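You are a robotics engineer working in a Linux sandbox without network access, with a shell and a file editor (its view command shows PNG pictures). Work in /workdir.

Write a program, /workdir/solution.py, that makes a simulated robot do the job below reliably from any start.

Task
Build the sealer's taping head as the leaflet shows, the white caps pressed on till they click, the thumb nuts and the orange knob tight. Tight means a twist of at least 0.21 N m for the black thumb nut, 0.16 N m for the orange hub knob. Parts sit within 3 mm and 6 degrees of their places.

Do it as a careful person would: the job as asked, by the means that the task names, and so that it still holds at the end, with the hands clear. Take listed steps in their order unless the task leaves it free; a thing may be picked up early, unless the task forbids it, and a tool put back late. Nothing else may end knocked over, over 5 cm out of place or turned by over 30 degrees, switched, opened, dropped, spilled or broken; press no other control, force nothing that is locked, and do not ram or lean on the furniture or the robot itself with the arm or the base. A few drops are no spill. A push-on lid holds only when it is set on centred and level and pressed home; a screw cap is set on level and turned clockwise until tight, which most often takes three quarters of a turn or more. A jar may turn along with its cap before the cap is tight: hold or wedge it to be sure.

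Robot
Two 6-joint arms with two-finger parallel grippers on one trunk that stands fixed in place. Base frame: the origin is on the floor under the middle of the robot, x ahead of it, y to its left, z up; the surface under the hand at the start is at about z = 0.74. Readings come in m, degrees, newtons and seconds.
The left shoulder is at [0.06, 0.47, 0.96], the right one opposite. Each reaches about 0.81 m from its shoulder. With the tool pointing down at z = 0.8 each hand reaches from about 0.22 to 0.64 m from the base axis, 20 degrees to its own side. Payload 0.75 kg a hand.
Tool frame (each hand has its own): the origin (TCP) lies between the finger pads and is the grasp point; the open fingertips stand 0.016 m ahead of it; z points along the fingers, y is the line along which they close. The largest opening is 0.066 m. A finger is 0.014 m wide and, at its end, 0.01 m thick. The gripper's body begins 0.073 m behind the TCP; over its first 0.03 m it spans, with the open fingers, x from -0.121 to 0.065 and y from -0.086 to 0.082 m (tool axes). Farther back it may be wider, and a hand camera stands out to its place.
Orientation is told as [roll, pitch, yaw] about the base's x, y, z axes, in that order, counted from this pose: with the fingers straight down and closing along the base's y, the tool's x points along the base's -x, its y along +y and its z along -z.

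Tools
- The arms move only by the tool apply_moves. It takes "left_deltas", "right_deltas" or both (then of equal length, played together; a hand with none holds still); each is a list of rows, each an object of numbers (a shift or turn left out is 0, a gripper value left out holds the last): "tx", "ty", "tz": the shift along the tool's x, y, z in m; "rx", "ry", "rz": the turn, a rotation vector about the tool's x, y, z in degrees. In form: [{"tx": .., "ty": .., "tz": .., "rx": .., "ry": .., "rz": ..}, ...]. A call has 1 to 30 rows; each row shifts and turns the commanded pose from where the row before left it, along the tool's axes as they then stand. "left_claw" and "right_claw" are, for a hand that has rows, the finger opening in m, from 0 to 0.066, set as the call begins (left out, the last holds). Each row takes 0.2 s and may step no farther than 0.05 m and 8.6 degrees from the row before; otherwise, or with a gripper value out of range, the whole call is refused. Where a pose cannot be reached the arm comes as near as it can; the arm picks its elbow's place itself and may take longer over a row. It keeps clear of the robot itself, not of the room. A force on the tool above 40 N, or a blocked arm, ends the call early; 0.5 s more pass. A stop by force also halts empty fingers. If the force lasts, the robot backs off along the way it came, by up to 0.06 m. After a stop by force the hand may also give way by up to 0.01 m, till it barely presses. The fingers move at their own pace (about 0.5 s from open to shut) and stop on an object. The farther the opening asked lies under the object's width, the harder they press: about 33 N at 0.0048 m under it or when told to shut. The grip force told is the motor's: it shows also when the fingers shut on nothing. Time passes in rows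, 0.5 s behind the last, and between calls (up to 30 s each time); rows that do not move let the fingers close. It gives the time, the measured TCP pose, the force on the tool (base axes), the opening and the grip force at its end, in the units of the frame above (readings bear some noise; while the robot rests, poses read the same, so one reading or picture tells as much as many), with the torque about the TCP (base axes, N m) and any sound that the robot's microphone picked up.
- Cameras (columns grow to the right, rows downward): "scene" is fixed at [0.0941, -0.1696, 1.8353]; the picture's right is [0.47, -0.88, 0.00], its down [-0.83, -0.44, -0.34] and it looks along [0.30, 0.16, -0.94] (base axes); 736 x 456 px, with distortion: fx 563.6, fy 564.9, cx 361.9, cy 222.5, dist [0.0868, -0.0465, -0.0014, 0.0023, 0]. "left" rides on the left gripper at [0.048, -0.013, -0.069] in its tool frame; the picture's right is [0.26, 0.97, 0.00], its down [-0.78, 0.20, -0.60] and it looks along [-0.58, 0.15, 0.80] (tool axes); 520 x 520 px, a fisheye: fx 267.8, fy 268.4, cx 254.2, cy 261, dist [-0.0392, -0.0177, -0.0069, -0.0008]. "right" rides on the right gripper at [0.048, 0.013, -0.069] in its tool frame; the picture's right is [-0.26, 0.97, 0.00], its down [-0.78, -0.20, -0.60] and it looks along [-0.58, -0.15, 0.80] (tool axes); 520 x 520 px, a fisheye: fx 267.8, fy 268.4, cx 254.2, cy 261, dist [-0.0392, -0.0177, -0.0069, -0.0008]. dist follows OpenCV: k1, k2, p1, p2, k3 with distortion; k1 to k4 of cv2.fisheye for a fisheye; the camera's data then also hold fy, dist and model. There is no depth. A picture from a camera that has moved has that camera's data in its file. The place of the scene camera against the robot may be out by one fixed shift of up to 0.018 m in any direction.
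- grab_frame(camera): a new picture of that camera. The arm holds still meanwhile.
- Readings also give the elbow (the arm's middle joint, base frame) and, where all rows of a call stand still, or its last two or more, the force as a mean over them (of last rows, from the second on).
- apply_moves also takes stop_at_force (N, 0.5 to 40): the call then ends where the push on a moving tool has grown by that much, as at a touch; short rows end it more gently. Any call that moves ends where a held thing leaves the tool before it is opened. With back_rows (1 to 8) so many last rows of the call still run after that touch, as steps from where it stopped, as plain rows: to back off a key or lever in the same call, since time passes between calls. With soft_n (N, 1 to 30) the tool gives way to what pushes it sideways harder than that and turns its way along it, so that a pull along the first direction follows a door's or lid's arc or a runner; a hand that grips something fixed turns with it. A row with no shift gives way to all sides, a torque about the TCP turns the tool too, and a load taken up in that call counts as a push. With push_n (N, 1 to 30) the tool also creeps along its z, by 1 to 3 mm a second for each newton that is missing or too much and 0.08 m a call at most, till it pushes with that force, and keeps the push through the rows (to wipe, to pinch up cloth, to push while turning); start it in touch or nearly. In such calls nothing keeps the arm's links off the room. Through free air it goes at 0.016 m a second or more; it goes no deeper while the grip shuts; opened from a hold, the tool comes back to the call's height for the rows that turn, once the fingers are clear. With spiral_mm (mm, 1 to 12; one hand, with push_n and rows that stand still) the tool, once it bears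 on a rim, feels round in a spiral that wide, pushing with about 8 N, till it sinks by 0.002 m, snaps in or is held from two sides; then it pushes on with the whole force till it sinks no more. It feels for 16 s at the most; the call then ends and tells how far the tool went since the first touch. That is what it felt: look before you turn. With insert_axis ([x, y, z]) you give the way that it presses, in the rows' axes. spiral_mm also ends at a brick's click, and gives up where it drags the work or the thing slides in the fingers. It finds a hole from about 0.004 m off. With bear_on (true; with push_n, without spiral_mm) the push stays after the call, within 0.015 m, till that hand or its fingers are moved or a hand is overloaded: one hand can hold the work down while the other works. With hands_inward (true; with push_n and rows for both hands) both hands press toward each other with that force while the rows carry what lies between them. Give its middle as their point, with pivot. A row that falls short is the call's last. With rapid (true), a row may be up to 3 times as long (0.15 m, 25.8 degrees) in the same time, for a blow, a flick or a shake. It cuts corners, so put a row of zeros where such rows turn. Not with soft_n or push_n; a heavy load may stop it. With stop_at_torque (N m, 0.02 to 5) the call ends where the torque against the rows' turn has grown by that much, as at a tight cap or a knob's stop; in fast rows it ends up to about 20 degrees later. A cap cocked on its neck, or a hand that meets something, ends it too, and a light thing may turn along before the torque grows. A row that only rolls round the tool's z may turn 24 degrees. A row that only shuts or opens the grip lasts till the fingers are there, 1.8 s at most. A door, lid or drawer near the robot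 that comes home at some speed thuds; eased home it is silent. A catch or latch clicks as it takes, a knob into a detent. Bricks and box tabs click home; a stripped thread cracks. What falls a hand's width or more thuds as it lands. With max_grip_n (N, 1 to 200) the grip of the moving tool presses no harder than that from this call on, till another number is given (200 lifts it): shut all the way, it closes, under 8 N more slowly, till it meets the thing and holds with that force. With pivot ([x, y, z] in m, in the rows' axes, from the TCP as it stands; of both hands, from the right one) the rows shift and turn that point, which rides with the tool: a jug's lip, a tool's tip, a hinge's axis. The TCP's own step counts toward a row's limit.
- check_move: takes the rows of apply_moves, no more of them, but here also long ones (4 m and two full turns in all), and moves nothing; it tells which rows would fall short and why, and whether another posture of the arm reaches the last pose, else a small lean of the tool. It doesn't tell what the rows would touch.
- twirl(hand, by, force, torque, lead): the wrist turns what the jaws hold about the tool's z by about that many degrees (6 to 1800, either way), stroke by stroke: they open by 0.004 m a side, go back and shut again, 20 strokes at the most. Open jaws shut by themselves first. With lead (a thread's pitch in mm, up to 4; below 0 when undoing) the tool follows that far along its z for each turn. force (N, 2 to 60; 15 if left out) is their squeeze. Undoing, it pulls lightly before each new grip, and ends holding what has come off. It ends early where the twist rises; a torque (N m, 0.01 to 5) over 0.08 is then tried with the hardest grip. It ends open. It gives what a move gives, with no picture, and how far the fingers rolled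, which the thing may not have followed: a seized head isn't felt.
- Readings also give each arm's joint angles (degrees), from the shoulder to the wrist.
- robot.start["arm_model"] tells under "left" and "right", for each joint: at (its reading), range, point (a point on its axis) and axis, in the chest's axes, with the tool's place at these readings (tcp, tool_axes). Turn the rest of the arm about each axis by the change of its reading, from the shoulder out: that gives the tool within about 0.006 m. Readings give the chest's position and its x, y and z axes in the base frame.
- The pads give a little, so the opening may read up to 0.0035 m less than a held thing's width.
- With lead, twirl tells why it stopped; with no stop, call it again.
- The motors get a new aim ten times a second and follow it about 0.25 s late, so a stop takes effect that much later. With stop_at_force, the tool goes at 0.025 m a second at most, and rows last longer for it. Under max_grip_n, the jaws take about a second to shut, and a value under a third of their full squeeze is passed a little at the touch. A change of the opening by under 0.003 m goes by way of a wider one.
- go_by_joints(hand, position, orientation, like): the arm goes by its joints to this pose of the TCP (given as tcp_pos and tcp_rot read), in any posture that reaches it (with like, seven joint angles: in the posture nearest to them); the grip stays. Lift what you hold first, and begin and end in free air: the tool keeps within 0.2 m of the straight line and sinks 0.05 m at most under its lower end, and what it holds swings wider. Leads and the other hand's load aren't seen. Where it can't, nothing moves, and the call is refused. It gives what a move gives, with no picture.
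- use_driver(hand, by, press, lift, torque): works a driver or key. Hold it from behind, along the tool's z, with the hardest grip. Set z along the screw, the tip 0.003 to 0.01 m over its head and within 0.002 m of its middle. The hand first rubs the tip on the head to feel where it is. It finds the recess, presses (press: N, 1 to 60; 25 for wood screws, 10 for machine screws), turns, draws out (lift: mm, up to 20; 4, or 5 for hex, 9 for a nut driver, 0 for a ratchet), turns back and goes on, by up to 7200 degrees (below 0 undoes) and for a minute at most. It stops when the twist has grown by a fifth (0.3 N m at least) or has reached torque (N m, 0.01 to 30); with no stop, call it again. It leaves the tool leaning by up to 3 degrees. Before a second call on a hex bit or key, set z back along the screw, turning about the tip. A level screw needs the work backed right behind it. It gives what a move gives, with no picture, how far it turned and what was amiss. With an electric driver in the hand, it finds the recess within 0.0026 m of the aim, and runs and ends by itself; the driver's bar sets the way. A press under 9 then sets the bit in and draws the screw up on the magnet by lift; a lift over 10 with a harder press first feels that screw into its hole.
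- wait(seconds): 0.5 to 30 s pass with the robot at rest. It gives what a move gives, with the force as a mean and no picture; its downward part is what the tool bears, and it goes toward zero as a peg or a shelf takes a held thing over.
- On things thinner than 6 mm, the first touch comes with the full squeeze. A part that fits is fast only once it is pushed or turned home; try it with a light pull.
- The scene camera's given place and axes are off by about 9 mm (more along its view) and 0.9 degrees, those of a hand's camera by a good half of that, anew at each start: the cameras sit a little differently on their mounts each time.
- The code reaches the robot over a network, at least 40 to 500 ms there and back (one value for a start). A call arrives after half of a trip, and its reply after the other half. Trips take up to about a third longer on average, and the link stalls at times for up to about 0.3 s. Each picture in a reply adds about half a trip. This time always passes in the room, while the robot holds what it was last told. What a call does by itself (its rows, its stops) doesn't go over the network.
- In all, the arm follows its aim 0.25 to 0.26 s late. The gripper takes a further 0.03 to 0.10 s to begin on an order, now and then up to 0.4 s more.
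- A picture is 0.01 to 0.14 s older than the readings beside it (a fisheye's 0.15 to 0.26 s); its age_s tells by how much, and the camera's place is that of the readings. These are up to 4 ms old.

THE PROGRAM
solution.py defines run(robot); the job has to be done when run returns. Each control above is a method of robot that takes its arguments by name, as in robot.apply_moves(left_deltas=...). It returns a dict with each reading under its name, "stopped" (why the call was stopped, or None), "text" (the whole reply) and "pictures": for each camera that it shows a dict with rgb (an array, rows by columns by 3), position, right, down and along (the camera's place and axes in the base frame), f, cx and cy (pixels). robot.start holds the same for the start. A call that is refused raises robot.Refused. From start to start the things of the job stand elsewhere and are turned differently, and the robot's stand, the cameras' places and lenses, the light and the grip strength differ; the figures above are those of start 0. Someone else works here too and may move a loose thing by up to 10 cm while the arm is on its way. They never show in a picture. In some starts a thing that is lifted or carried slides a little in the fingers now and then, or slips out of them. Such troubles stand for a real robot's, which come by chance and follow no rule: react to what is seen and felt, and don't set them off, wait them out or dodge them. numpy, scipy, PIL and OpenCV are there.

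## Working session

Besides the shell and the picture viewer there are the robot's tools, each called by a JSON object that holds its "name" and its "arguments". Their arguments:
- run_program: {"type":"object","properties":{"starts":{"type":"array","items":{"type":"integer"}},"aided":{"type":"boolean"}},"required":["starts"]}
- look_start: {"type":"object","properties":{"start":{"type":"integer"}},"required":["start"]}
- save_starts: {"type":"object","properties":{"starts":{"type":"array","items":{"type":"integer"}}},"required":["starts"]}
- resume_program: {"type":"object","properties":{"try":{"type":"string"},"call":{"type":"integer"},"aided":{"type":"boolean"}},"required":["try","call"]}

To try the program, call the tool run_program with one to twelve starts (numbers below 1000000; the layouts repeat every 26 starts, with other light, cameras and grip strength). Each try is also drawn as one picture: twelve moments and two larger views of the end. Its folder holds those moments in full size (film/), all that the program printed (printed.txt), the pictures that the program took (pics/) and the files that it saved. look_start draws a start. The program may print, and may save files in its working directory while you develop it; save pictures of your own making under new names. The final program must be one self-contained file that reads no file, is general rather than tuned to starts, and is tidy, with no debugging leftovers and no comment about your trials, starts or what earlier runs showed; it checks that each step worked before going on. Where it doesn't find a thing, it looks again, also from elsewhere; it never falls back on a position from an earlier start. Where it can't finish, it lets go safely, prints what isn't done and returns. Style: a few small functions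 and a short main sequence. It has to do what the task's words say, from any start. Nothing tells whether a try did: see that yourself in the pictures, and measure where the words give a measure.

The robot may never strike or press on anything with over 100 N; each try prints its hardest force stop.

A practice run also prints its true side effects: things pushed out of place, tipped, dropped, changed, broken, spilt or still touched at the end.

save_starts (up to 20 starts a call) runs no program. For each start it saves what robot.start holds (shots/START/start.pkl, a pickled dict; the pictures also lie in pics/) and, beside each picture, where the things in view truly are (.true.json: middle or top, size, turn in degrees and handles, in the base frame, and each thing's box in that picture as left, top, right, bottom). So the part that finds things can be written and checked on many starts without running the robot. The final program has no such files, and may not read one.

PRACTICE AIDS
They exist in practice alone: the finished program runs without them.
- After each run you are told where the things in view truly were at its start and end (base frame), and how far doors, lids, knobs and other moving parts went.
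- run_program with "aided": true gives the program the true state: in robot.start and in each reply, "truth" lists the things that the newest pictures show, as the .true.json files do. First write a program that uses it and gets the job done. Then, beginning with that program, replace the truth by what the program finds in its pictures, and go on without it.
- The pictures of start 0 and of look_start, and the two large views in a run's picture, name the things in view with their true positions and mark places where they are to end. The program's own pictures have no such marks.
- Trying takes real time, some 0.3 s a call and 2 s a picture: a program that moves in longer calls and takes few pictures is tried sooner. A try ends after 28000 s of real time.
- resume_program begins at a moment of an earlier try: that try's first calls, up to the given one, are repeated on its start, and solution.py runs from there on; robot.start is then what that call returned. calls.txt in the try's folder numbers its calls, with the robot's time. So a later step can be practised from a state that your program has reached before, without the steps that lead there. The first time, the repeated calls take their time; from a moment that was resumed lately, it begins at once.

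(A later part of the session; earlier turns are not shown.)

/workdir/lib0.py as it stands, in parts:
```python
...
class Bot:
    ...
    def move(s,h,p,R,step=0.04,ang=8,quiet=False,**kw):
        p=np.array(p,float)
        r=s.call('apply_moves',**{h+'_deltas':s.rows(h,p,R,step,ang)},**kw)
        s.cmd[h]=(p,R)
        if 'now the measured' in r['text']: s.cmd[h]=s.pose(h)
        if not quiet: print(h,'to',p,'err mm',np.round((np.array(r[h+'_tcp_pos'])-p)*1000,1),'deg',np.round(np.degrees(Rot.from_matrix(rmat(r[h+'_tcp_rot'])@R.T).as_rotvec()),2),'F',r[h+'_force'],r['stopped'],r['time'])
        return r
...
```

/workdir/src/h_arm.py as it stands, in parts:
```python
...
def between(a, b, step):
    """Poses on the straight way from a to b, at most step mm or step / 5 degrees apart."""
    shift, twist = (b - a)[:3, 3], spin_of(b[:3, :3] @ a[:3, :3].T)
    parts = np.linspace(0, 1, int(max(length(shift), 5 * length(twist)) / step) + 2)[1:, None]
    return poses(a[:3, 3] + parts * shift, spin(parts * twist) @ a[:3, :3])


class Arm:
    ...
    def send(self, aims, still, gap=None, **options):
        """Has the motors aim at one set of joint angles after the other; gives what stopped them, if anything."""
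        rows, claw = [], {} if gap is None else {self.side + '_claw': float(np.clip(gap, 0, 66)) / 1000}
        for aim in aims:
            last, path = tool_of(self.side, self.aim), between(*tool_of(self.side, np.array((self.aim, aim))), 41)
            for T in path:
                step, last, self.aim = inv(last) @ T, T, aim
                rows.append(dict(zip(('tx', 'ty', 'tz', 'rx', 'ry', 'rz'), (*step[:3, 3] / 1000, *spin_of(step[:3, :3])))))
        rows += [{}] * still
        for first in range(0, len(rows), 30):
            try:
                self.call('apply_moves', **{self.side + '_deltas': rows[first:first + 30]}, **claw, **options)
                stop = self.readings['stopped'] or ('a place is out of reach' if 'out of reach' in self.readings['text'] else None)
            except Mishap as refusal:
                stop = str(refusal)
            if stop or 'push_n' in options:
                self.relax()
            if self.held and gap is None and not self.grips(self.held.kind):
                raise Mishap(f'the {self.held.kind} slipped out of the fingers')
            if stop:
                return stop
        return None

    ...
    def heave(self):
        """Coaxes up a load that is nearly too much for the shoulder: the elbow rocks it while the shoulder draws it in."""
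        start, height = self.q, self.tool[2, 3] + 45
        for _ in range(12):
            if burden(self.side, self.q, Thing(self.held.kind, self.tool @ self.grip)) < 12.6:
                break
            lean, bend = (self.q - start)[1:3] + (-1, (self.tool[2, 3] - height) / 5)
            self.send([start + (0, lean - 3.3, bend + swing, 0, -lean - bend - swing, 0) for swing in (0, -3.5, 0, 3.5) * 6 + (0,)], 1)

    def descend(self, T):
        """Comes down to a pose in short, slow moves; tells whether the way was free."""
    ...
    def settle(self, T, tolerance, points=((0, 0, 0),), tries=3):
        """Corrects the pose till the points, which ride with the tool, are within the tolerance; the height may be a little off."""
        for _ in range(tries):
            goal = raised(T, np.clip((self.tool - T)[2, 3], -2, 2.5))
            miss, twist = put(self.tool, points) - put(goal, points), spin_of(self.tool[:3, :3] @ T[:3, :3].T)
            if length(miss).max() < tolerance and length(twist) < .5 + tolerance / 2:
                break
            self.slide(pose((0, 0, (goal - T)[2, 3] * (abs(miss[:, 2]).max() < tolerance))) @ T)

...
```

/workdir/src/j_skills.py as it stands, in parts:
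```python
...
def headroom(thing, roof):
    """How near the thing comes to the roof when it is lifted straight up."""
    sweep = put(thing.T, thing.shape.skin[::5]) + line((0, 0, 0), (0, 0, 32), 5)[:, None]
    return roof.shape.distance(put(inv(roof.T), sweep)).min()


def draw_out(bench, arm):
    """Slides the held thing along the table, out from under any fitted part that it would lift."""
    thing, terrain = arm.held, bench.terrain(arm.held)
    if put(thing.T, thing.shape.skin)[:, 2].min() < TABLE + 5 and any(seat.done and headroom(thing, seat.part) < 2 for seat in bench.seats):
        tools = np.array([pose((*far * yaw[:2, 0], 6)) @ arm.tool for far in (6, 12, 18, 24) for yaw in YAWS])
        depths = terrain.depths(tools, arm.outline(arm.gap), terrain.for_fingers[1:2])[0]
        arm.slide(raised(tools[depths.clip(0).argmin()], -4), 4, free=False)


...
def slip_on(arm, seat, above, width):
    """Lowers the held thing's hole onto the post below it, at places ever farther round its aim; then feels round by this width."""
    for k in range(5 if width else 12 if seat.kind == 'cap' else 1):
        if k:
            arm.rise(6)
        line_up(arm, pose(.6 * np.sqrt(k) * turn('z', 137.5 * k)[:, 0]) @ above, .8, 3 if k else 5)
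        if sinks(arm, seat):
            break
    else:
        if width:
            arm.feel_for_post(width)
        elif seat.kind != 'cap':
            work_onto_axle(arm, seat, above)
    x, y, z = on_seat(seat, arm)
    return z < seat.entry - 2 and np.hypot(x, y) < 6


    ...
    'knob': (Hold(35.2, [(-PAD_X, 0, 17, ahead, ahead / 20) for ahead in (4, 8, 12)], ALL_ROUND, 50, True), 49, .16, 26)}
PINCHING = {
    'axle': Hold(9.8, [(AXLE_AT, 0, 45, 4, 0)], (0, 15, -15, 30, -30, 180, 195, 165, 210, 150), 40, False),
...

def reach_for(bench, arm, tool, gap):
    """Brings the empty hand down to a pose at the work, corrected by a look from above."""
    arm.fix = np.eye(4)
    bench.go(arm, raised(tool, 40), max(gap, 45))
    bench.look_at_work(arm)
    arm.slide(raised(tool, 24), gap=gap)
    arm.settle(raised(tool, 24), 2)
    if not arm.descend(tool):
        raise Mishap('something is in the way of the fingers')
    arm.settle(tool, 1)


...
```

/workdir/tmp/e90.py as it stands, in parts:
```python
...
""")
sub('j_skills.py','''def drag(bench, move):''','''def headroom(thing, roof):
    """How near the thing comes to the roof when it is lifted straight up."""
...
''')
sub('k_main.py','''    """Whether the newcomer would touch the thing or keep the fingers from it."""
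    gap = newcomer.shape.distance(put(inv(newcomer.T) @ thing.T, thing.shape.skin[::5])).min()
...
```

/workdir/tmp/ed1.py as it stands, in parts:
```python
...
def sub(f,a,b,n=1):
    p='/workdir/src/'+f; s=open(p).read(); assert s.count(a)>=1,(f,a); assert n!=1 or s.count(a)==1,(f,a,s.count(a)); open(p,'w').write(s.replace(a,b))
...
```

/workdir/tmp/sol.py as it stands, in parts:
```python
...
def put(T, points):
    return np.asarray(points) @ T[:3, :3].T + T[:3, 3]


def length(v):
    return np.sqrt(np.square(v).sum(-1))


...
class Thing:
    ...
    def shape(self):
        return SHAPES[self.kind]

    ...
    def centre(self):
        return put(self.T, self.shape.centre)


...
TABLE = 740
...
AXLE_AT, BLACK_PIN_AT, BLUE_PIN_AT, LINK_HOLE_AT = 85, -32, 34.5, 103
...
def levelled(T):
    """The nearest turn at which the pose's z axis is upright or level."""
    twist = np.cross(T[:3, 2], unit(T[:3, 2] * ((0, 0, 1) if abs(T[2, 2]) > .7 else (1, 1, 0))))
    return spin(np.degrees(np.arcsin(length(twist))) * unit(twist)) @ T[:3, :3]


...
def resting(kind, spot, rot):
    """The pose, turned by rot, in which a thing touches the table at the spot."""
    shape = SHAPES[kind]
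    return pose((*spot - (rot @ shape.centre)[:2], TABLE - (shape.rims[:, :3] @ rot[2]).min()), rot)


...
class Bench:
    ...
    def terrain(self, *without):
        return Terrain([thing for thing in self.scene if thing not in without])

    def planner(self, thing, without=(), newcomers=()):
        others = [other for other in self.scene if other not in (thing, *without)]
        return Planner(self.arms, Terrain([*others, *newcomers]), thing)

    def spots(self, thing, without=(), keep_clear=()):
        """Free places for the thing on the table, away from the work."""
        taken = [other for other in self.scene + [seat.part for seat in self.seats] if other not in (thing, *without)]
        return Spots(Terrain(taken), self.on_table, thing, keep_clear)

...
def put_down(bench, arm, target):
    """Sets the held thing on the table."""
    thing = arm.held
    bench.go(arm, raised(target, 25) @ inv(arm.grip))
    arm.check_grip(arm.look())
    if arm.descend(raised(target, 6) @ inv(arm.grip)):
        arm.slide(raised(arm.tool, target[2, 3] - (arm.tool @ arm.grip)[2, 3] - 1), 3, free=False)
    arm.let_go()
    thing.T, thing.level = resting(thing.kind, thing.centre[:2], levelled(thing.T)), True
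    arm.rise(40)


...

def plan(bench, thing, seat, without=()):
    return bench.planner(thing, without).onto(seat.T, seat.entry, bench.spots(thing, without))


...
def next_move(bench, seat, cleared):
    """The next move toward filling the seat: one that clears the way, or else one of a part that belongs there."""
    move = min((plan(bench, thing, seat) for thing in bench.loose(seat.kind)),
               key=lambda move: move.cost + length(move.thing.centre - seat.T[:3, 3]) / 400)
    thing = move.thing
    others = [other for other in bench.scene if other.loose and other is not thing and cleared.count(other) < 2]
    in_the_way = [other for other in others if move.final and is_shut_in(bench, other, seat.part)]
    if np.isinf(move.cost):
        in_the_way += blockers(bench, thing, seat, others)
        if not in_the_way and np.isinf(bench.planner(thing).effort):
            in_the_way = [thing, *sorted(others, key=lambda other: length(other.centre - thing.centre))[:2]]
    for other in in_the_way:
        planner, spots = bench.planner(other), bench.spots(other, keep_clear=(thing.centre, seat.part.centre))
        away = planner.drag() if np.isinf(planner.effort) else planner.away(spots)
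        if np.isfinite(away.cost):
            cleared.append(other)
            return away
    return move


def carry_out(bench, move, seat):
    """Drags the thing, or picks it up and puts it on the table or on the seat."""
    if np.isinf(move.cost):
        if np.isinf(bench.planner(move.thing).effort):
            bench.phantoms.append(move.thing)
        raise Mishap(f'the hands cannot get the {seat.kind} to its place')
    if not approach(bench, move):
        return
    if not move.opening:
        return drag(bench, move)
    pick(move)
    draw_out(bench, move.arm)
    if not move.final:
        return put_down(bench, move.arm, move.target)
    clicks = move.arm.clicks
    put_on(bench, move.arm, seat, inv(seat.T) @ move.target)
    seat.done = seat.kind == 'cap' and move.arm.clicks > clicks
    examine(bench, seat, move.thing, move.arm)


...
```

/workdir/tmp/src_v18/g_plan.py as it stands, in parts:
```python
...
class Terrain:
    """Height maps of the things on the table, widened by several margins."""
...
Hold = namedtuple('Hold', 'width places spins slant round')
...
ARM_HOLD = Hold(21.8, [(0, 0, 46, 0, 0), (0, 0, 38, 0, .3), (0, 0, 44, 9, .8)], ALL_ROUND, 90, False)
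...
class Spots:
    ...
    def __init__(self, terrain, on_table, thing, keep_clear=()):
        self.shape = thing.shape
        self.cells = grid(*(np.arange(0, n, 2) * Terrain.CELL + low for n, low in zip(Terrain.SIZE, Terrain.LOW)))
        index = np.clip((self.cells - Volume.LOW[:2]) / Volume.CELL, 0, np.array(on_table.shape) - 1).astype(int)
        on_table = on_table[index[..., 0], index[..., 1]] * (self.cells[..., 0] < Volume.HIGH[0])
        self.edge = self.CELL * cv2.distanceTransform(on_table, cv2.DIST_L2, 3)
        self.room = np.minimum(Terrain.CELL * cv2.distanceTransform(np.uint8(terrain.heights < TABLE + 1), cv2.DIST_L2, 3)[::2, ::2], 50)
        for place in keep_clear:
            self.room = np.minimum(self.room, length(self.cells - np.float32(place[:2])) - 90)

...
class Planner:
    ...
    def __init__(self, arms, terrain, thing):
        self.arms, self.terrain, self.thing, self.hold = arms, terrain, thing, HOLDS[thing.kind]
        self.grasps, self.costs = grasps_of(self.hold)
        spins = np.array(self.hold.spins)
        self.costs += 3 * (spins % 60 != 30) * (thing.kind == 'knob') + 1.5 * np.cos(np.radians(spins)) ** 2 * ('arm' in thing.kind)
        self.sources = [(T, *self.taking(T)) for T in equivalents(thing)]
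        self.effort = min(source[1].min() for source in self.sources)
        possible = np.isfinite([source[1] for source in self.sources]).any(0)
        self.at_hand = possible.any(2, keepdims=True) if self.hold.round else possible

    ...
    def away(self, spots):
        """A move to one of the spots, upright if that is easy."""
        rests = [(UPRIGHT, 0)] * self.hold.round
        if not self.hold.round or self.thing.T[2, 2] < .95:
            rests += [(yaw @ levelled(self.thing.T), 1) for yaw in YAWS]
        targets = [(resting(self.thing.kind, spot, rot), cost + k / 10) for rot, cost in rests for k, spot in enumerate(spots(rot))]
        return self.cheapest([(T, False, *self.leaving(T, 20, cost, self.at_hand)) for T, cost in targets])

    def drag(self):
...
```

```bash
cd /workdir/tmp; cat > e91.py <<'E'
from ed1 import *
sub('k_main.py','''def plan(bench, thing, seat, without=()):''','''def is_doubtful(bench, thing):
    """Whether the pictures bear the thing out only weakly and it has not been looked for a second time."""
    return thing.support < .33 and all(length(other.centre - thing.centre) > 10 for other in bench.phantoms)


def plan(bench, thing, seat, without=()):''')
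sub('k_main.py','''    if np.isinf(move.cost):
        in_the_way +=''','''    if np.isinf(move.cost) and not is_doubtful(bench, thing):
        in_the_way +=''')
sub('k_main.py','''        if np.isinf(bench.planner(move.thing).effort):
''','''        if is_doubtful(bench, move.thing) or np.isinf(bench.planner(move.thing).effort):
''')
sub('j_skills.py','''    thing.T, thing.level = resting(thing.kind, thing.centre[:2], levelled(thing.T)), True
''','''    thing.T, thing.level, thing.support = resting(thing.kind, thing.centre[:2], levelled(thing.T)), True, 1
''')
E
python3 e91.py; cd ..; python3 build.py; cat build.py; awk 'length>120' tmp/sol.py | wc -l; awk 'length>130 {print FILENAME": "FNR": "length}' src/*.py; cat src/c_view.py src/e_kinematics.py
```

```text
import glob,sys,pickle
src=''.join(open(f).read() for f in sorted(glob.glob('/workdir/src/*.py')))
open('/workdir/tmp/sol.py','w').write(src)
if len(sys.argv)>1:
    extra=''.join('\n\n'+open('/workdir/dev/'+a+'.py').read() for a in sys.argv[1:] if a!='final')
    if 'FINGERPRINTS' in extra:
        F={tuple(pickle.load(open(f,'rb'))['left_tcp_pos']):int(f.split('/')[-2]) for f in glob.glob('/workdir/shots/*/start.pkl')}
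        extra=extra.replace('FINGERPRINTS',repr(F))
    open('/workdir/solution.py','w').write(src+extra)
52
src/g_plan.py: 188: 137
src/g_plan.py: 256: 132
src/g_plan.py: 314: 132
src/h_arm.py: 128: 131
src/h_arm.py: 183: 135
src/h_arm.py: 194: 132
src/j_skills.py: 49: 140
src/j_skills.py: 142: 132
src/j_skills.py: 231: 135


# ---------------------------------------------------------------- pictures

TABLE_RGB = np.array([96., 116., 100.])


def colour_tables():
    """For each named colour, how well each of 64**3 white-balanced RGB values fits it."""
    rgb = np.indices((64, 64, 64)).reshape(3, -1).T.astype(np.float32) * 4 + 2
    hue, saturation, value = cv2.cvtColor(rgb[None], cv2.COLOR_RGB2HSV)[0].T
    light = rgb.mean(1) + 5
    warmth, greenness = (rgb[:, 0] - rgb[:, 2]) / light, (rgb[:, 1] - rgb[:, ::2].mean(1)) / light
    dark, neutral = ramp(light, 62, 48), ramp(greenness, .12, .08)

    def near(middle, half):
        return ramp(abs((hue - middle + 180) % 360 - 180), half + 5, half)

    tables = {
        'green': ramp(abs(warmth + .02), .16, .1) * (1 - neutral) * (1 - dark),
        'yellow': near(52, 9) * ramp(saturation, .5, .65) * ramp(value, 70, 110),
        'brass': near(50, 16) * ramp(saturation, .4, .52) * ramp(value, 25, 40),
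        'red': near(3, 10) * ramp(saturation, .45, .6) * ramp(value, 40, 60),
        'orange': near(21, 6) * ramp(saturation, .58, .7) * ramp(value, 80, 120),
        'blue': near(222, 15) * ramp(saturation, .2, .35) * ramp(value, 30, 45),
        'wood': near(31, 8) * ramp(saturation, .25, .33) * ramp(saturation, .68, .58) * ramp(value, 60, 85),
        'brown': np.maximum(ramp(warmth, .05, .14) * ramp(light, 150, 125), dark) * ramp(abs(warmth - .2), .45, .35),
        'black': np.maximum(ramp(light, 100, 80) * neutral, dark) * ramp(abs(warmth) * light, 24, 14),
        'white': ramp(light, 70, 110) * ramp(abs(warmth), .42, .3) * neutral,
        'grey': ramp(light, 55, 75) * ramp(abs(warmth), .35, .22) * neutral,
        'steel': 1 + 0 * value, 'hole': 1 + 0 * value}
    tables.update(bush=tables['white'], core=tables['wood'], ruddy=np.maximum(tables['red'], tables['orange']))
    shaded = {'black': np.maximum(ramp(light, 90, 70) * ramp(warmth, .05, .2), ramp(light, 130, 110) * neutral),
              'white': ramp(light, 40, 55) * neutral * ramp(abs(warmth), .5, .35), 'brown': .6}
    return tables, {name: np.maximum(table, .8 * shaded.get(name, 0)) for name, table in tables.items()}


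# The second set also allows for shadow, for light cast by the yellow plates and for the tape's gloss.
COLOURS, LENIENT = colour_tables()


class View:
    """A white-balanced picture of a hand's fisheye camera and the camera's pose T."""

    def __init__(self, picture, gain=np.ones(3)):
        self.lens = [np.array(v, np.float32) for v in (
            (picture['f'], picture['fy']), (picture['cx'], picture['cy']), picture['dist'])]
        self.T = pose(1000 * np.array(picture['position']), np.array([picture[k] for k in ('right', 'down', 'along')]).T)
        self.T[:3, :3] = spin(spin_of(self.T[:3, :3]))
        rgb = np.ascontiguousarray(picture['rgb'])
        hue, saturation, value = cv2.split(cv2.cvtColor(rgb, cv2.COLOR_RGB2HSV))
        table = (hue > 45) & (hue < 100) & (saturation > 20) & (value > 45)
        self.gain = TABLE_RGB / np.median(rgb[table], 0) if table.mean() > .02 else gain
        self.rgb = cv2.GaussianBlur(rgb * self.gain.astype(np.float32), (0, 0), .6)
        self.code = np.minimum(self.rgb / 4, 63).astype(np.int32) @ np.array((4096, 64, 1), np.int32)
        self.lit = np.zeros(rgb.shape[:2], np.uint8)
        self.lit[5:-5, 5:-5] = cv2.circle(self.lit.copy(), tuple(map(int, self.lens[1])), 270, 1, -1)[5:-5, 5:-5]
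        self.clear = self.lit

    @property
    def eye(self):
        return self.T[:3, 3]

    def pixels(self, points):
        focus, centre, k = self.lens
        local = ((points - self.eye) @ self.T[:3, :3]).astype(np.float32)
        radius = np.hypot(local[..., 0], local[..., 1]) + 1e-6
        angle = np.minimum(np.arctan2(radius, local[..., 2]), 1.4)
        a2 = angle * angle
        scale = angle * (1 + a2 * (k[0] + a2 * (k[1] + a2 * (k[2] + a2 * k[3])))) / radius
        return local[..., :2] * scale[..., None] * focus + centre

    def at(self, image, pixels):
        index = np.clip(np.rint(pixels), 0, np.array(image.shape[1::-1]) - 1).astype(np.int32)
        return image[index[..., 1], index[..., 0]]

    def blank(self, bodies, margin):
        """Leaves the convex hulls of these sets of points, and nothing else, out of all measurements."""
        self.clear = self.lit.copy()
        for points in bodies:
            hull = cv2.convexHull(np.rint(self.pixels(points)).astype(np.int32))
            cv2.fillConvexPoly(self.clear, hull, 0)
            cv2.polylines(self.clear, [hull], True, 0, 2 * margin)


# Edge points of a model, and for each the picture's edges across it: their offsets in pixels and strengths.
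Trace = namedtuple('Trace', 'points normals scale offsets strengths')


def visible_edges(view, thing, scene):
    """The thing's edge points that no other thing of the scene and no finger hides; from close by, one to a pixel or two."""
    eye = put(inv(thing.T), view.eye)
    points, normals, owner, outer = thing.shape.edges(eye)
    seen = ~thing.shape.hides(eye, points, owner)
    points, normals = put(thing.T, points), normals @ thing.T[:3, :3].T
    seen &= view.at(view.clear, view.pixels(points)) > 0
    sight = thing.centre - view.eye
    if length(sight) < 140:
        first = np.unique(view.pixels(points) // 2.5 @ (1, 1000), return_index=True)[1]
        seen &= np.isin(np.arange(len(seen)), first)
    for other in scene:
        apart = other.centre - view.eye
        apart = length(apart - sight * np.clip(apart @ sight / (sight @ sight), 0, 1))
        if other is not thing and apart < other.shape.radius + thing.shape.radius:
            back = inv(other.T)
            seen[seen] = ~other.shape.hides(put(back, view.eye), put(back, points[seen]))
    return points[seen], normals[seen], thing.shape.colours[owner[seen]], outer[seen]


def trace(view, points, normals, colours, outer, reach):
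    """Looks for the edges of the right colour in the picture, up to reach pixels to both sides of each point."""
    if not len(points):
        return Trace(points, normals, np.ones(0), *np.zeros((2, 0, 2 * reach + 1)))
    pixels = view.pixels(points)
    along = unit(view.pixels(points + .3 * np.cross(unit(points - view.eye), normals)) - pixels)
    across = along[:, ::-1] * np.float32((1, -1))
    scale = ((view.pixels(points + .3 * normals) - pixels) * across).sum(1) / .3
    across *= np.sign(scale)[:, None]
    steps = np.arange(-reach - 4, reach + 3, dtype=np.float32)
    line = pixels[:, None] + steps[:, None] * across[:, None]
    one, two = (cv2.remap(view.rgb, line[:, 2:] + side * along[:, None], None, cv2.INTER_LINEAR) for side in (-.7, .7))
    change = (one + two)[:, 2:] - (one + two)[:, :-2]
    slope, skew = length(change) / 4, length(one - two)[:, 2:-2] / 1.4
    before, peak, after = slope[:, :-2], slope[:, 1:-1], slope[:, 2:]
    offsets = steps[4:-2] + np.clip((after - before) / (2 * (2 * peak - before - after) + 1e-6), -.5, .5)
    grain = 2 + length(one[:, 2:-2]) / 70
    strengths = (peak >= before) * (peak > after) * peak ** 2 / (peak ** 2 + 2 * skew ** 2 + grain ** 2)
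    code, (strict, member) = view.at(view.code, line), np.empty((2, *line.shape[:2]), np.float32)
    for colour in set(colours):
        own = colours == colour
        strict[own], member[own] = COLOURS[colour][code[own]], LENIENT[colour][code[own]]
    inside = np.maximum(member[:, 2:-4], .8 * member[:, :-6])
    plain, hole = np.isin(colours, ('steel', 'hole'))[:, None], (colours == 'hole')[:, None]
    strengths *= np.where(plain, .7, inside * np.where(outer[:, None], 1 - .7 * strict[:, 6:], .6 * member[:, 6:]))
    strengths *= (~hole | (change[:, 1:-1].sum(-1) > 0)) * view.at(view.clear, line[:, 4:-2])
    return Trace(points, normals, abs(scale), offsets, strengths)


def match(found, expected, blur):
    """For each point the edge that best fits the expected offset: how far it is from that, and its weight."""
    miss = found.offsets - expected[:, None]
    weight = found.strengths / (1 + (miss / blur) ** 2) ** 2
    rows, best = np.arange(len(miss)), weight.argmax(1)
    return miss[rows, best], weight[rows, best]


def align(look, frame, spread, reach):
    """The rigid motion that brings a model onto its edges in the pictures.

    look(motion, reach) traces the moved model. The motion is about the given frame, whose three shifts and
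    three turns are expected to stay within spread. Also gives the motion's six numbers and their information."""
    x, prior = np.zeros(6), np.diag(np.array(spread, float) ** -2)
    motion, information = np.eye(4), prior
    for span in [r for r in (40, 20, 10, 5) if r < reach * 1.4] + [3, 2]:
        found = look(motion, span)
        normals, arms = found.normals @ frame[:3, :3], put(inv(frame), found.points) - x[:3]
        slopes = np.c_[normals, np.radians(np.cross(arms, normals))] * found.scale[:, None]
        step = np.zeros(6)
        for blur in span * np.array((1, .7, .5, .5)):
            miss, weight = match(found, slopes @ step, blur)
            weighted = slopes.T * weight / (1 + blur ** 2 / 2)
            information = weighted @ slopes + prior
            step += np.linalg.solve(information, weighted @ miss - prior @ (x + step))
        x += step
        motion = frame @ pose(x[:3], spin(x[3:])) @ inv(frame)
    return motion, x, information


def traced(things, views, scene, reach):
    traces = [trace(view, *visible_edges(view, thing, scene), reach) for view in views for thing in things]
    return Trace(*map(np.concatenate, zip(*traces)))


def fit_things(things, views, scene, spread, reach, frame=None):
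    """Moves things, as one body, to where the pictures show them; about the first's centre unless a frame is given."""
    starts = [thing.T for thing in things]

    def look(motion, span):
        for thing, start in zip(things, starts):
            thing.T = motion @ start
        return traced(things, views, scene, span)

    motion = align(look, pose(things[0].centre) if frame is None else frame, spread, reach)[0]
    for thing, start in zip(things, starts):
        thing.T = motion @ start


def search_fit(things, views, scene, spread, frame, offsets, doubt=.93):
    """Fits things from where they are and from the most promising offsets (in the frame); keeps the best fit."""
    starts = [thing.T for thing in things]

    def shifted(offset):
        for thing, start in zip(things, starts):
            thing.T = frame @ offset @ inv(frame) @ start
        return things

    fits = []
    for k, offset in enumerate([np.eye(4)] + sorted(offsets, key=lambda o: -support(shifted(o), views, scene, 5)[0])[:3]):
        fit_things(shifted(offset), views, scene, spread, 10, frame)
        fits.append((*support(things, views, scene), doubt if k else 1, [thing.T for thing in things]))
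    score, _, _, best = max(fits, key=lambda fit: fit[0] * fit[1] ** .5 * fit[2])
    for thing, T in zip(things, best):
        thing.T = T
    return score


def fit_camera(view, things, scene, spread, reach):
    """Moves the camera to where the things, as the picture shows them, put it."""
    edges = [np.concatenate(part) for part in zip(*(visible_edges(view, thing, scene) for thing in things))]
    start = view.T

    def look(motion, span):
        view.T = inv(motion) @ start
        found = trace(view, *edges, span)
        return found._replace(points=put(motion, found.points), normals=found.normals @ motion[:3, :3].T)

    motion, _, information = align(look, pose(view.eye), spread, reach)
    view.T = inv(motion) @ start
    return information


def support(things, views, scene, reach=2):
    """How well the pictures bear out the things' edges (0 to 1), and how many edge points they show."""
    found = traced(things, views, scene, reach)
    count = len(found.points)
    return match(found, np.zeros(count), reach)[1].sum() / (count + 5), count


# ---------------------------------------------------------------- the arms' geometry

SHOULDER = {'left': np.array((60., 470, 960)), 'right': np.array((60., -470, 960))}
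UPPER_ARM, FOREARM, HAND = np.array((60., 0, 300)), 300, 199.8
DOWN = np.diag((-1., 1, -1))


def poses(places, rots):
    places, rots = np.asarray(places), np.asarray(rots)
    T = np.zeros(np.broadcast_shapes(places.shape[:-1], rots.shape[:-2]) + (4, 4))
    T[..., :3, :3], T[..., :3, 3], T[..., 3, 3] = rots, places, 1
    return T


def about(axis, degrees):
    """Turns about one of the axes 0, 1, 2, for any array of angles."""
    angle, i, j = np.radians(degrees), (axis + 1) % 3, (axis + 2) % 3
    rots = np.zeros(np.shape(angle) + (3, 3))
    rots[..., axis, axis], rots[..., i, i], rots[..., j, j] = 1, np.cos(angle), np.cos(angle)
    rots[..., j, i], rots[..., i, j] = np.sin(angle), -np.sin(angle)
    return rots


def links_of(side, q):
    """The places and axes of the six joints, and the tool's pose."""
    rot, axes = np.eye(3), []
    for k, axis in enumerate((2, 1, 1, 2, 1, 2)):
        rot = rot @ about(axis, q[..., k])
        axes.append(rot[..., axis])
        if k == 1:
            elbow = SHOULDER[side] + rot @ UPPER_ARM
    wrist = elbow + FOREARM * axes[3]
    places = np.stack(np.broadcast_arrays(SHOULDER[side], SHOULDER[side], elbow, wrist, wrist, wrist), -2)
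    return places, np.stack(axes, -2), poses(wrist + HAND * axes[5], rot)


def tool_of(side, q):
    return links_of(side, q)[2]


def joints_of(side, T):
    """The joint angles for tool poses, elbow up."""
    wrist = T[..., :3, 3] - HAND * T[..., :3, 2] - SHOULDER[side]
    upper, crank = length(UPPER_ARM), np.arctan2(UPPER_ARM[0], UPPER_ARM[2])
    bend = np.arccos(np.clip((length(wrist) ** 2 - upper ** 2 - FOREARM ** 2) / (2 * upper * FOREARM), -1, 1))
    lean = np.arctan2(length(wrist[..., :2]), wrist[..., 2])
    lean = lean - np.arctan2(FOREARM * np.sin(bend), upper + FOREARM * np.cos(bend))
    waist = np.arctan2(wrist[..., 1], wrist[..., 0])
    M = np.swapaxes(about(2, np.degrees(waist)) @ about(1, np.degrees(lean + bend)), -1, -2) @ T[..., :3, :3]
    return np.degrees(np.stack([waist, lean - crank, bend + crank, np.arctan2(M[..., 1, 2], M[..., 0, 2]),
                                np.arccos(np.clip(M[..., 2, 2], -1, 1)), np.arctan2(M[..., 2, 1], -M[..., 2, 0])], -1))


class Model:
    """How an arm's true geometry differs from its readings, learnt from pictures of the base plate.

    The 18 errors are the joints' offsets, the base's shift and turn, and the camera's shift and turn."""
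    SPREAD = np.diag((.3, .4, .3, 2.5, 2, 2.2, 1.5, 1.2, 1, .2, .35, .15, .6, .6, .6, .3, .3, .06))
    SPREAD[(0, 7, 6), (3, 3, 4)] = -.78, -2, 6.6

    def __init__(self, side, mount):
        self.side, self.first_mount, self.errors, self.sightings = side, mount, np.zeros(18), []

    @property
    def base(self):
        return pose(SHOULDER[self.side] + self.errors[6:9], spin(self.errors[9:12])) @ pose(-SHOULDER[self.side])

    @property
    def mount(self):
        return self.first_mount @ pose(self.errors[12:15], spin(self.errors[15:]))

    def tool(self, q):
        return self.base @ tool_of(self.side, q + self.errors[:6])

    def joints(self, T):
        return joints_of(self.side, inv(self.base) @ T) - self.errors[:6]

    def add_sighting(self, q, camera_on_plate, information):
        doubt = inv(information) + np.diag(np.repeat((.3, .05), 3) ** 2)
        self.sightings.append((q, camera_on_plate, np.linalg.cholesky(inv(doubt)).T))

    def misfit(self, scaled_errors, plate_pose):
        self.errors = self.SPREAD @ scaled_errors
        q, cameras, weights = map(np.array, zip(*self.sightings))
        seen, expected = plate_pose @ cameras, self.tool(q) @ self.mount
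        miss = np.c_[(seen - expected)[:, :3, 3], spin_of(seen[:, :3, :3] @ np.swapaxes(expected[:, :3, :3], 1, 2))]
        miss = np.einsum('nij,nj->ni', weights, miss)
        return np.r_[scaled_errors, (miss / (1 + length(miss)[:, None] ** 2 / 25) ** .25).ravel()]


def calibrate(models, plate, plate_known=True):
    """Fits the arms' errors, and the plate's place unless that is known, to all sightings."""
    start = plate.T

    def misfit(x):
        plate.T = start if plate_known else start @ pose((*10 * x[:2], 0), turn('z', x[2]))
        return np.concatenate([x[:3] / 20] + [model.misfit(part, plate.T)
                                              for model, part in zip(models, x[3:].reshape(-1, 18))])

    first = np.concatenate([np.zeros(3)] + [np.linalg.solve(Model.SPREAD, model.errors) for model in models])
    misfit(least_squares(misfit, first, method='lm', max_nfev=8 * len(first), ftol=1e-4).x)
```

```bash
cd /workdir/tmp; cat > e92.py <<'E'
from ed1 import *
sub('g_plan.py','''        self.room = np.minimum(Terrain.CELL * cv2.distanceTransform(np.uint8(terrain.heights < TABLE + 1), cv2.DIST_L2, 3)[::2, ::2], 50)
''','''        bare = np.uint8(terrain.heights < TABLE + 1)
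        self.room = np.minimum(Terrain.CELL * cv2.distanceTransform(bare, cv2.DIST_L2, 3)[::2, ::2], 50)
''')
sub('g_plan.py','''        self.costs += 3 * (spins % 60 != 30) * (thing.kind == 'knob') + 1.5 * np.cos(np.radians(spins)) ** 2 * ('arm' in thing.kind)
''','''        self.costs += 3 * (spins % 60 != 30) * (thing.kind == 'knob')
        self.costs += 1.5 * np.cos(np.radians(spins)) ** 2 * (self.hold is ARM_HOLD)
''')
sub('g_plan.py','''        targets = [(resting(self.thing.kind, spot, rot), cost + k / 10) for rot, cost in rests for k, spot in enumerate(spots(rot))]
''','''        targets = [(resting(self.thing.kind, spot, rot), cost + k / 10)
                   for rot, cost in rests for k, spot in enumerate(spots(rot))]
''')
sub('h_arm.py','''                stop = self.readings['stopped'] or ('a place is out of reach' if 'out of reach' in self.readings['text'] else None)
''','''                stop = 'a place is out of reach' if 'out of reach' in self.readings['text'] else None
                stop = self.readings['stopped'] or stop
''')
sub('h_arm.py','''            self.send([start + (0, lean - 3.3, bend + swing, 0, -lean - bend - swing, 0) for swing in (0, -3.5, 0, 3.5) * 6 + (0,)], 1)
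''','''            self.send([start + (0, lean - 3.3, bend + swing, 0, -lean - bend - swing, 0)
                       for swing in (0, -3.5, 0, 3.5) * 6 + (0,)], 1)
''')
sub('h_arm.py','''"""Corrects the pose till the points, which ride with the tool, are within the tolerance; the height may be a little off."""''','''"""Corrects the pose till the points, which ride with the tool, are within the tolerance, but for a little height."""''')
sub('j_skills.py','''    if put(thing.T, thing.shape.skin)[:, 2].min() < TABLE + 5 and any(seat.done and headroom(thing, seat.part) < 2 for seat in bench.seats):
''','''    on_table = put(thing.T, thing.shape.skin)[:, 2].min() < TABLE + 5
    if on_table and any(seat.done and headroom(thing, seat.part) < 2 for seat in bench.seats):
''')
sub('j_skills.py','''"""Lowers the held thing's hole onto the post below it, at places ever farther round its aim; then feels round by this width."""''','''"""Lowers the held thing's hole onto the post below it, ever farther round its aim; then feels round by this width."""''')
between('j_skills.py','PINCHING = {','\n\ndef reach_for','''# How a swing arm is pinched to turn it: at its bare axle, or at the cap on that.
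ACROSS = (0, 15, -15, 30, -30, 180, 195, 165, 210, 150)
PINCHING = {'axle': Hold(9.8, [(AXLE_AT, 0, 45, 4, 0)], ACROSS, 40, False),
            'cap': Hold(17.8, [(AXLE_AT, 0, 64.5, ahead, 0) for ahead in (12, 14)], ACROSS, 30, False)}
''')
E
python3 e92.py; cd ..; python3 build.py log; awk 'length>130 {print FILENAME": "FNR": "length}' src/*.py; cd tmp; timeout 500 python3 mock.py 015_start5 2>&1 | tail -5
```

```text
    r=old(*a,**k)
  File "/workdir/solution.py", line 1310, in call
    self.popped |= 'pop' in sounds
    ^^^^^^^^^^^
AttributeError: 'Arm' object has no attribute 'popped'
```

```bash
cd /workdir/tmp; cat mock.py | head -60
```

```text
"""Control-flow smoke test of solution.py (dev build) with a kinematic mock robot and stubbed vision."""
import sys,os,pickle,glob,random; sys.path.insert(0,'/workdir'); os.makedirs('/tmp/mock',exist_ok=True); os.chdir('/tmp/mock'); os.system('rm -f /tmp/mock/*')
import solution as S, numpy as np
from solution import pose,turn,spin,DOWN,Rotation,inv
run=sys.argv[1]; fail=float(sys.argv[2]) if len(sys.argv)>2 else 0; random.seed(int(sys.argv[3]) if len(sys.argv)>3 else 0)
st=pickle.load(open('/workdir/shots/%s/start.pkl'%run.split('start')[1],'rb'))
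class R:
    class Refused(Exception): pass
    def __init__(s): s.start=st; s.cmd={}; s.q={}; s.gap={'left':66,'right':66}; s.t=0; s.want=None; s.turns=0; s.r=dict(st)
    def out(s,h,**k):
        a=S.joints_of(h,s.cmd[h]); f=S.friction(h,a); s.q[h]=np.clip(s.q.get(h,a),a+f[0],a+f[1]); T=S.tool_of(h,s.q[h]); s.t+=1; s.T=T
        s.r.update({h+'_tcp_pos':T[:3,3]/1000,h+'_tcp_rot':Rotation.from_matrix(T[:3,:3]@DOWN).as_euler('xyz',degrees=True),h+'_finger_gap':s.gap[h]/1000,h+'_force':[0,0,0],h+'_torque':[0,0,0],'time':s.t,'stopped':None,'text':''}); s.r.update(k); return dict(s.r)
    def go_by_joints(s,hand,position,orientation,like=None): s.cmd[hand]=pose(1000*np.array(position),turn('xyz',orientation)@DOWN); return s.out(hand)
    def grab_frame(s,camera):
        r=s.out(camera); T=s.T@arms[camera].told_mount; p=dict(st['pictures'][camera]); p.update(position=T[:3,3]/1000,right=T[:3,0],down=T[:3,1],along=T[:3,2]); r['pictures']={camera:p}; return r
    def apply_moves(s,**k):
        h='left' if 'left_deltas' in k else 'right'; rows=k[h+'_deltas']; assert 1<=len(rows)<=30; extra={}
        for r in rows:
            t=np.array([r.get(n,0) for n in('tx','ty','tz')]); w=np.array([r.get(n,0) for n in('rx','ry','rz')]); assert S.length(t)<=.05 and S.length(w)<=8.6
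            s.cmd[h]=s.cmd[h]@pose(1000*t,spin(w))
        if h+'_claw' in k: s.gap[h]=k[h+'_claw']*1000 or (s.want or 0); s.want=None
        names=[f.name for f in S.traceback.extract_stack()]
        if 'is_held_down' in names: extra[h+'_force']=[0,0,-15]
        if 'press_home' in names and 'push' in names: extra['text']='heard: snap'
        if 'turn_once' in names and s.gap[h]<36 and len(rows)>2:
            s.turns+=1
            if s.turns%8 in(3,4,5,6,7): extra[h+'_torque']=[0,0,.5]
        if random.random()<fail:
            if random.random()<.5: extra['stopped']='force'
            elif arms[h].held: s.gap[h]=0
        s.t+=.2*len(rows)
        return s.out(h,**extra)
robot=R(); bench,_=S.load_state(sorted(glob.glob('/workdir/runs/%s/state*.pkl'%run))[0],robot); arms={a.side:a for a in bench.arms}
for a in bench.arms: a.jump(S.joints_of(a.side,a.home))
S.align=lambda look,frame,spread,reach:(np.eye(4),np.zeros(6),np.eye(6)); S.support=lambda *a:(.6,200)
S.wrap(S.Arm,'grasp',lambda arm,kind,*a:setattr(robot,'want',S.HOLDS[kind].width))
lost=[]; S.wrap(S.Bench,'relocate',lambda b,t:lost.append(t))
def ts(views,scene,*a):
    while lost:
        t=lost.pop(); scene.append(S.Thing(t.kind,S.resting(t.kind,bench.spots(t)(S.levelled(t.T))[0],S.levelled(t.T))))
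S.take_stock=ts; S.Bench.survey=lambda s:None; S.Bench=lambda r:bench; S.Dev.limit=1e9
src=open('/workdir/src/k_main.py').read(); exec(src[src.index('def run('):],S.__dict__); S.run(robot); print('calls',S.Dev.calls)
```

```bash
cd /workdir/tmp; sed -i "s/^for a in bench.arms: a.jump/S.Arm.popped=False\nfor a in bench.arms: a.jump/" mock.py; sed -i "s/^        if random.random()<fail:/        if 'tighten' in names and not getattr(s,'pp',0): s.pp=1; extra['text']='heard: pop'\n        if random.random()<fail:/" mock.py; timeout 550 python3 mock.py 015_start5 2>&1 | tail -5; grep -E "pop|DONE|MISH| ON " /tmp/mock/log.txt | cut -c1-60 | tail -22
```

```text
The taping head is built.
calls 833
 321  628.0 DONE white roller
 344  680.6 DONE brass roller
 367  736.2 DONE white roller
 391  792.4 DONE tube
 415  847.0 DONE tube
 440  903.4 DONE tube
 461  955.6 DONE cover
 487 1019.6 ON nut
 488 1026.6   call  gap 66.0 grip 0.0 F[0.0 0.0 0.0] T[0.00 
 524 1128.4 DONE nut
 526 1133.4 ON cap
 534 1153.6 DONE cap
 537 1168.2 ON cap
 545 1187.4 DONE cap
 569 1241.2 ON nut
 612 1363.2 DONE nut
 640 1433.2 ON nut
 695 1577.4 DONE nut
 719 1628.8 DONE hub
 761 1735.0 DONE roll
 785 1785.6 ON knob
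 828 1893.6 DONE knob
```

{"name": "run_program", "arguments": {"starts": [129,126,128,115]}}

```text
start 129: the program ran to its end; ended at 3973 s after 1506 calls; force stops 0; side effects: none; picture: runs/025_start129/film.png
truly, at the start (base frame, m): black swing arm middle [0.446, 0.135, 0.773], turned -159.0 degrees; red rubber roller middle [0.757, -0.384, 0.765], turned -131.0 degrees; blue swing arm middle [0.605, 0.146, 0.773], turned 176.0 degrees; black rubber roller middle [0.473, -0.624, 0.765], turned 146.0 degrees; link bar middle [0.489, 0.242, 0.76], turned -25.0 degrees; white guide roller middle [0.563, -0.452, 0.777], turned -87.0 degrees; knurled brass roller middle [0.4, -0.489, 0.777], turned 103.0 degrees; white guide roller middle [0.399, -0.311, 0.767], turned -154.0 degrees; spacer tube middle [0.458, -0.265, 0.782], turned 174.0 degrees; spacer tube middle [0.404, -0.591, 0.77], turned -35.0 degrees; spacer tube middle [0.545, -0.396, 0.78], turned 120.0 degrees; yellow cover plate middle [0.539, 0.348, 0.773], turned 147.0 degrees; tape hub middle [0.652, -0.203, 0.773], turned -164.0 degrees; small tape roll middle [0.63, -0.013, 0.764], turned -105.0 degrees; axle cap middle [0.661, -0.549, 0.747], turned -67.0 degrees; axle cap middle [0.535, -0.577, 0.747], turned 163.0 degrees
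truly, at the end (base frame, m): black swing arm middle [0.443, -0.013, 0.789], turned -149.0 degrees; red rubber roller middle [0.392, -0.044, 0.787], turned -145.0 degrees; blue swing arm middle [0.429, -0.178, 0.789], turned 148.0 degrees; black rubber roller middle [0.393, -0.155, 0.786], turned -50.0 degrees; link bar middle [0.463, -0.083, 0.775], turned 74.0 degrees; spacer tube middle [0.519, 0.034, 0.786], turned -108.0 degrees; spacer tube middle [0.441, -0.088, 0.786], turned 65.0 degrees; yellow cover plate middle [0.479, -0.099, 0.833], turned -90.0 degrees; tape hub middle [0.615, -0.129, 0.789], turned -169.0 degrees; small tape roll middle [0.616, -0.129, 0.784], turned -95.0 degrees; axle cap middle [0.392, -0.156, 0.82], turned 163.0 degrees; axle cap middle [0.392, -0.044, 0.821], turned 67.0 degrees; black thumb nut middle [0.518, 0.034, 0.828], turned -116.0 degrees; black thumb nut middle [0.441, -0.088, 0.828], turned -163.0 degrees; orange hub knob middle [0.615, -0.13, 0.832], turned 152.0 degrees; peg board middle [0.53, -0.425, 0.754], turned -90.0 degrees
The taping head is built.

start 126: the program ran to its end; ended at 2841 s after 1283 calls; force stops 0; side effects: none; picture: runs/025_start126/film.png
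truly, at the start (base frame, m): black swing arm middle [0.382, 0.247, 0.773], turned -148.0 degrees; red rubber roller middle [0.743, -0.315, 0.765], turned 18.0 degrees; blue swing arm middle [0.528, 0.284, 0.773], turned 158.0 degrees; black rubber roller middle [0.443, -0.151, 0.77], turned -60.0 degrees; link bar middle [0.384, 0.353, 0.76], turned -2.0 degrees; white guide roller middle [0.344, -0.256, 0.777], turned -15.0 degrees; knurled brass roller middle [0.639, -0.418, 0.754], turned -176.0 degrees; white guide roller middle [0.414, -0.446, 0.767], turned -14.0 degrees; spacer tube middle [0.639, -0.224, 0.78], turned -70.0 degrees; spacer tube middle [0.318, -0.459, 0.77], turned 79.0 degrees; spacer tube middle [0.763, -0.425, 0.77], turned -128.0 degrees; yellow cover plate middle [0.351, 0.539, 0.77], turned 86.0 degrees; tape hub middle [0.564, -0.084, 0.773], turned 83.0 degrees; small tape roll middle [0.578, 0.153, 0.764], turned 160.0 degrees; axle cap middle [0.286, -0.21, 0.747], turned -74.0 degrees; axle cap middle [0.417, -0.211, 0.757], turned -33.0 degrees
truly, at the end (base frame, m): black swing arm middle [0.393, 0.137, 0.789], turned -149.0 degrees; red rubber roller middle [0.343, 0.107, 0.787], turned 35.0 degrees; blue swing arm middle [0.38, -0.028, 0.789], turned 148.0 degrees; black rubber roller middle [0.343, -0.004, 0.786], turned -2.0 degrees; link bar middle [0.413, 0.068, 0.775], turned 74.0 degrees; white guide roller middle [0.463, -0.007, 0.783], turned -28.0 degrees; spacer tube middle [0.468, 0.183, 0.786], turned -70.0 degrees; spacer tube middle [0.468, -0.084, 0.786], turned -68.0 degrees; spacer tube middle [0.391, 0.062, 0.786], turned -115.0 degrees; yellow cover plate middle [0.43, 0.051, 0.833], turned -90.0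 degrees; tape hub middle [0.566, 0.02, 0.789], turned 65.0 degrees; small tape roll middle [0.566, 0.02, 0.784], turned -150.0 degrees; axle cap middle [0.342, -0.005, 0.82], turned 41.0 degrees; axle cap middle [0.343, 0.107, 0.821], turned -126.0 degrees; black thumb nut middle [0.468, 0.184, 0.828], turned 104.0 degrees; black thumb nut middle [0.468, -0.084, 0.828], turned -102.0 degrees
The taping head is built.

start 128: the program ran to its end; ended at 2688 s after 1142 calls; force stops 1, the hardest at 40 N; side effects: none; picture: runs/025_start128/film.png
truly, at the start (base frame, m): black swing arm middle [0.36, 0.062, 0.773], turned 97.0 degrees; red rubber roller middle [0.663, -0.453, 0.771], turned -90.0 degrees; blue swing arm middle [0.529, 0.164, 0.773], turned -16.0 degrees; black rubber roller middle [0.466, -0.507, 0.765], turned 34.0 degrees; link bar middle [0.47, 0.255, 0.76], turned 0.0 degrees; white guide roller middle [0.48, -0.358, 0.777], turned -4.0 degrees; knurled brass roller middle [0.676, -0.332, 0.767], turned 53.0 degrees; white guide roller middle [0.379, -0.53, 0.767], turned 16.0 degrees; spacer tube middle [0.629, -0.392, 0.78], turned -62.0 degrees; spacer tube middle [0.334, -0.226, 0.77], turned -139.0 degrees; spacer tube middle [0.466, -0.293, 0.78], turned -20.0 degrees; yellow cover plate middle [0.441, 0.424, 0.771], turned -152.0 degrees; tape hub middle [0.607, -0.172, 0.773], turned 154.0 degrees; small tape roll middle [0.58, 0.005, 0.764], turned -48.0 degrees; axle cap middle [0.37, -0.225, 0.747], turned 119.0 degrees; axle cap middle [0.606, -0.473, 0.757], turned -172.0 degrees
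truly, at the end (base frame, m): black swing arm middle [0.393, 0.036, 0.789], turned -149.0 degrees; red rubber roller middle [0.343, 0.006, 0.787], turned 101.0 degrees; blue swing arm middle [0.38, -0.128, 0.789], turned 148.0 degrees; black rubber roller middle [0.343, -0.105, 0.786], turned 163.0 degrees; link bar middle [0.414, -0.033, 0.775], turned -106.0 degrees; knurled brass roller middle [0.458, -0.05, 0.783], turned 98.0 degrees; white guide roller middle [0.464, -0.108, 0.783], turned 20.0 degrees; spacer tube middle [0.391, -0.037, 0.786], turned -76.0 degrees; spacer tube middle [0.468, -0.183, 0.786], turned -21.0 degrees; yellow cover plate middle [0.429, -0.049, 0.833], turned -90.0 degrees; tape hub middle [0.566, -0.08, 0.789], turned 162.0 degrees; small tape roll middle [0.567, -0.081, 0.784], turned -125.0 degrees; axle cap middle [0.342, -0.105, 0.82], turned -103.0 degrees; axle cap middle [0.342, 0.007, 0.821], turned -114.0 degrees; black thumb nut middle [0.468, 0.084, 0.828], turned 130.0 degrees; black thumb nut middle [0.391, -0.038, 0.828], turned -18.0 degrees
The taping head is built.

start 115: the program ran to its end; ended at 728 s after 312 calls; force stops 0; side effects: none; picture: runs/025_start115/film.png
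truly, at the start (base frame, m): black swing arm middle [0.284, 0.113, 0.773], turned 66.0 degrees; red rubber roller middle [0.404, -0.624, 0.765], turned -88.0 degrees; blue swing arm middle [0.461, 0.127, 0.773], turned -75.0 degrees; black rubber roller middle [0.62, -0.594, 0.765], turned 167.0 degrees; link bar middle [0.544, 0.267, 0.76], turned 21.0 degrees; white guide roller middle [0.751, -0.339, 0.767], turned -124.0 degrees; knurled brass roller middle [0.528, -0.617, 0.767], turned 164.0 degrees; white guide roller middle [0.304, -0.493, 0.777], turned -69.0 degrees; spacer tube middle [0.47, -0.239, 0.77], turned 71.0 degrees; spacer tube middle [0.317, -0.558, 0.77], turned 57.0 degrees; spacer tube middle [0.675, -0.344, 0.77], turned 132.0 degrees; yellow cover plate middle [0.473, 0.338, 0.773], turned -160.0 degrees; tape hub middle [0.562, -0.219, 0.773], turned -74.0 degrees; small tape roll middle [0.543, -0.05, 0.764], turned -35.0 degrees; axle cap middle [0.287, -0.184, 0.747], turned -64.0 degrees; axle cap middle [0.563, -0.379, 0.757], turned -177.0 degrees
truly, at the end (base frame, m): black swing arm middle [0.342, -0.014, 0.789], turned -146.0 degrees; red rubber roller middle [0.404, -0.624, 0.765], turned -88.0 degrees; blue swing arm middle [0.33, -0.177, 0.789], turned 147.0 degrees; black rubber roller middle [0.62, -0.594, 0.765], turned 167.0 degrees; link bar middle [0.364, -0.08, 0.774], turned -106.0 degrees; white guide roller middle [0.751, -0.339, 0.767], turned -124.0 degrees; knurled brass roller middle [0.528, -0.617, 0.767], turned 164.0 degrees; white guide roller middle [0.304, -0.493, 0.777], turned -69.0 degrees; spacer tube middle [0.47, -0.239, 0.77], turned 71.0 degrees; spacer tube middle [0.317, -0.558, 0.77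], turned 57.0 degrees; spacer tube middle [0.675, -0.344, 0.77], turned 132.0 degrees; yellow cover plate middle [0.473, 0.338, 0.773], turned -160.0 degrees; tape hub middle [0.562, -0.219, 0.773], turned -74.0 degrees; small tape roll middle [0.543, -0.05, 0.764], turned -35.0 degrees; axle cap middle [0.287, -0.184, 0.747], turned -64.0 degrees; axle cap middle [0.563, -0.379, 0.757], turned -177.0 degrees
Not finished: no red roller was found. Not fitted: red roller, black roller, cap, cap, white roller, brass roller, white roller, tube, tube, tube, cover, nut, nut, nut, hub, roll, knob.
```

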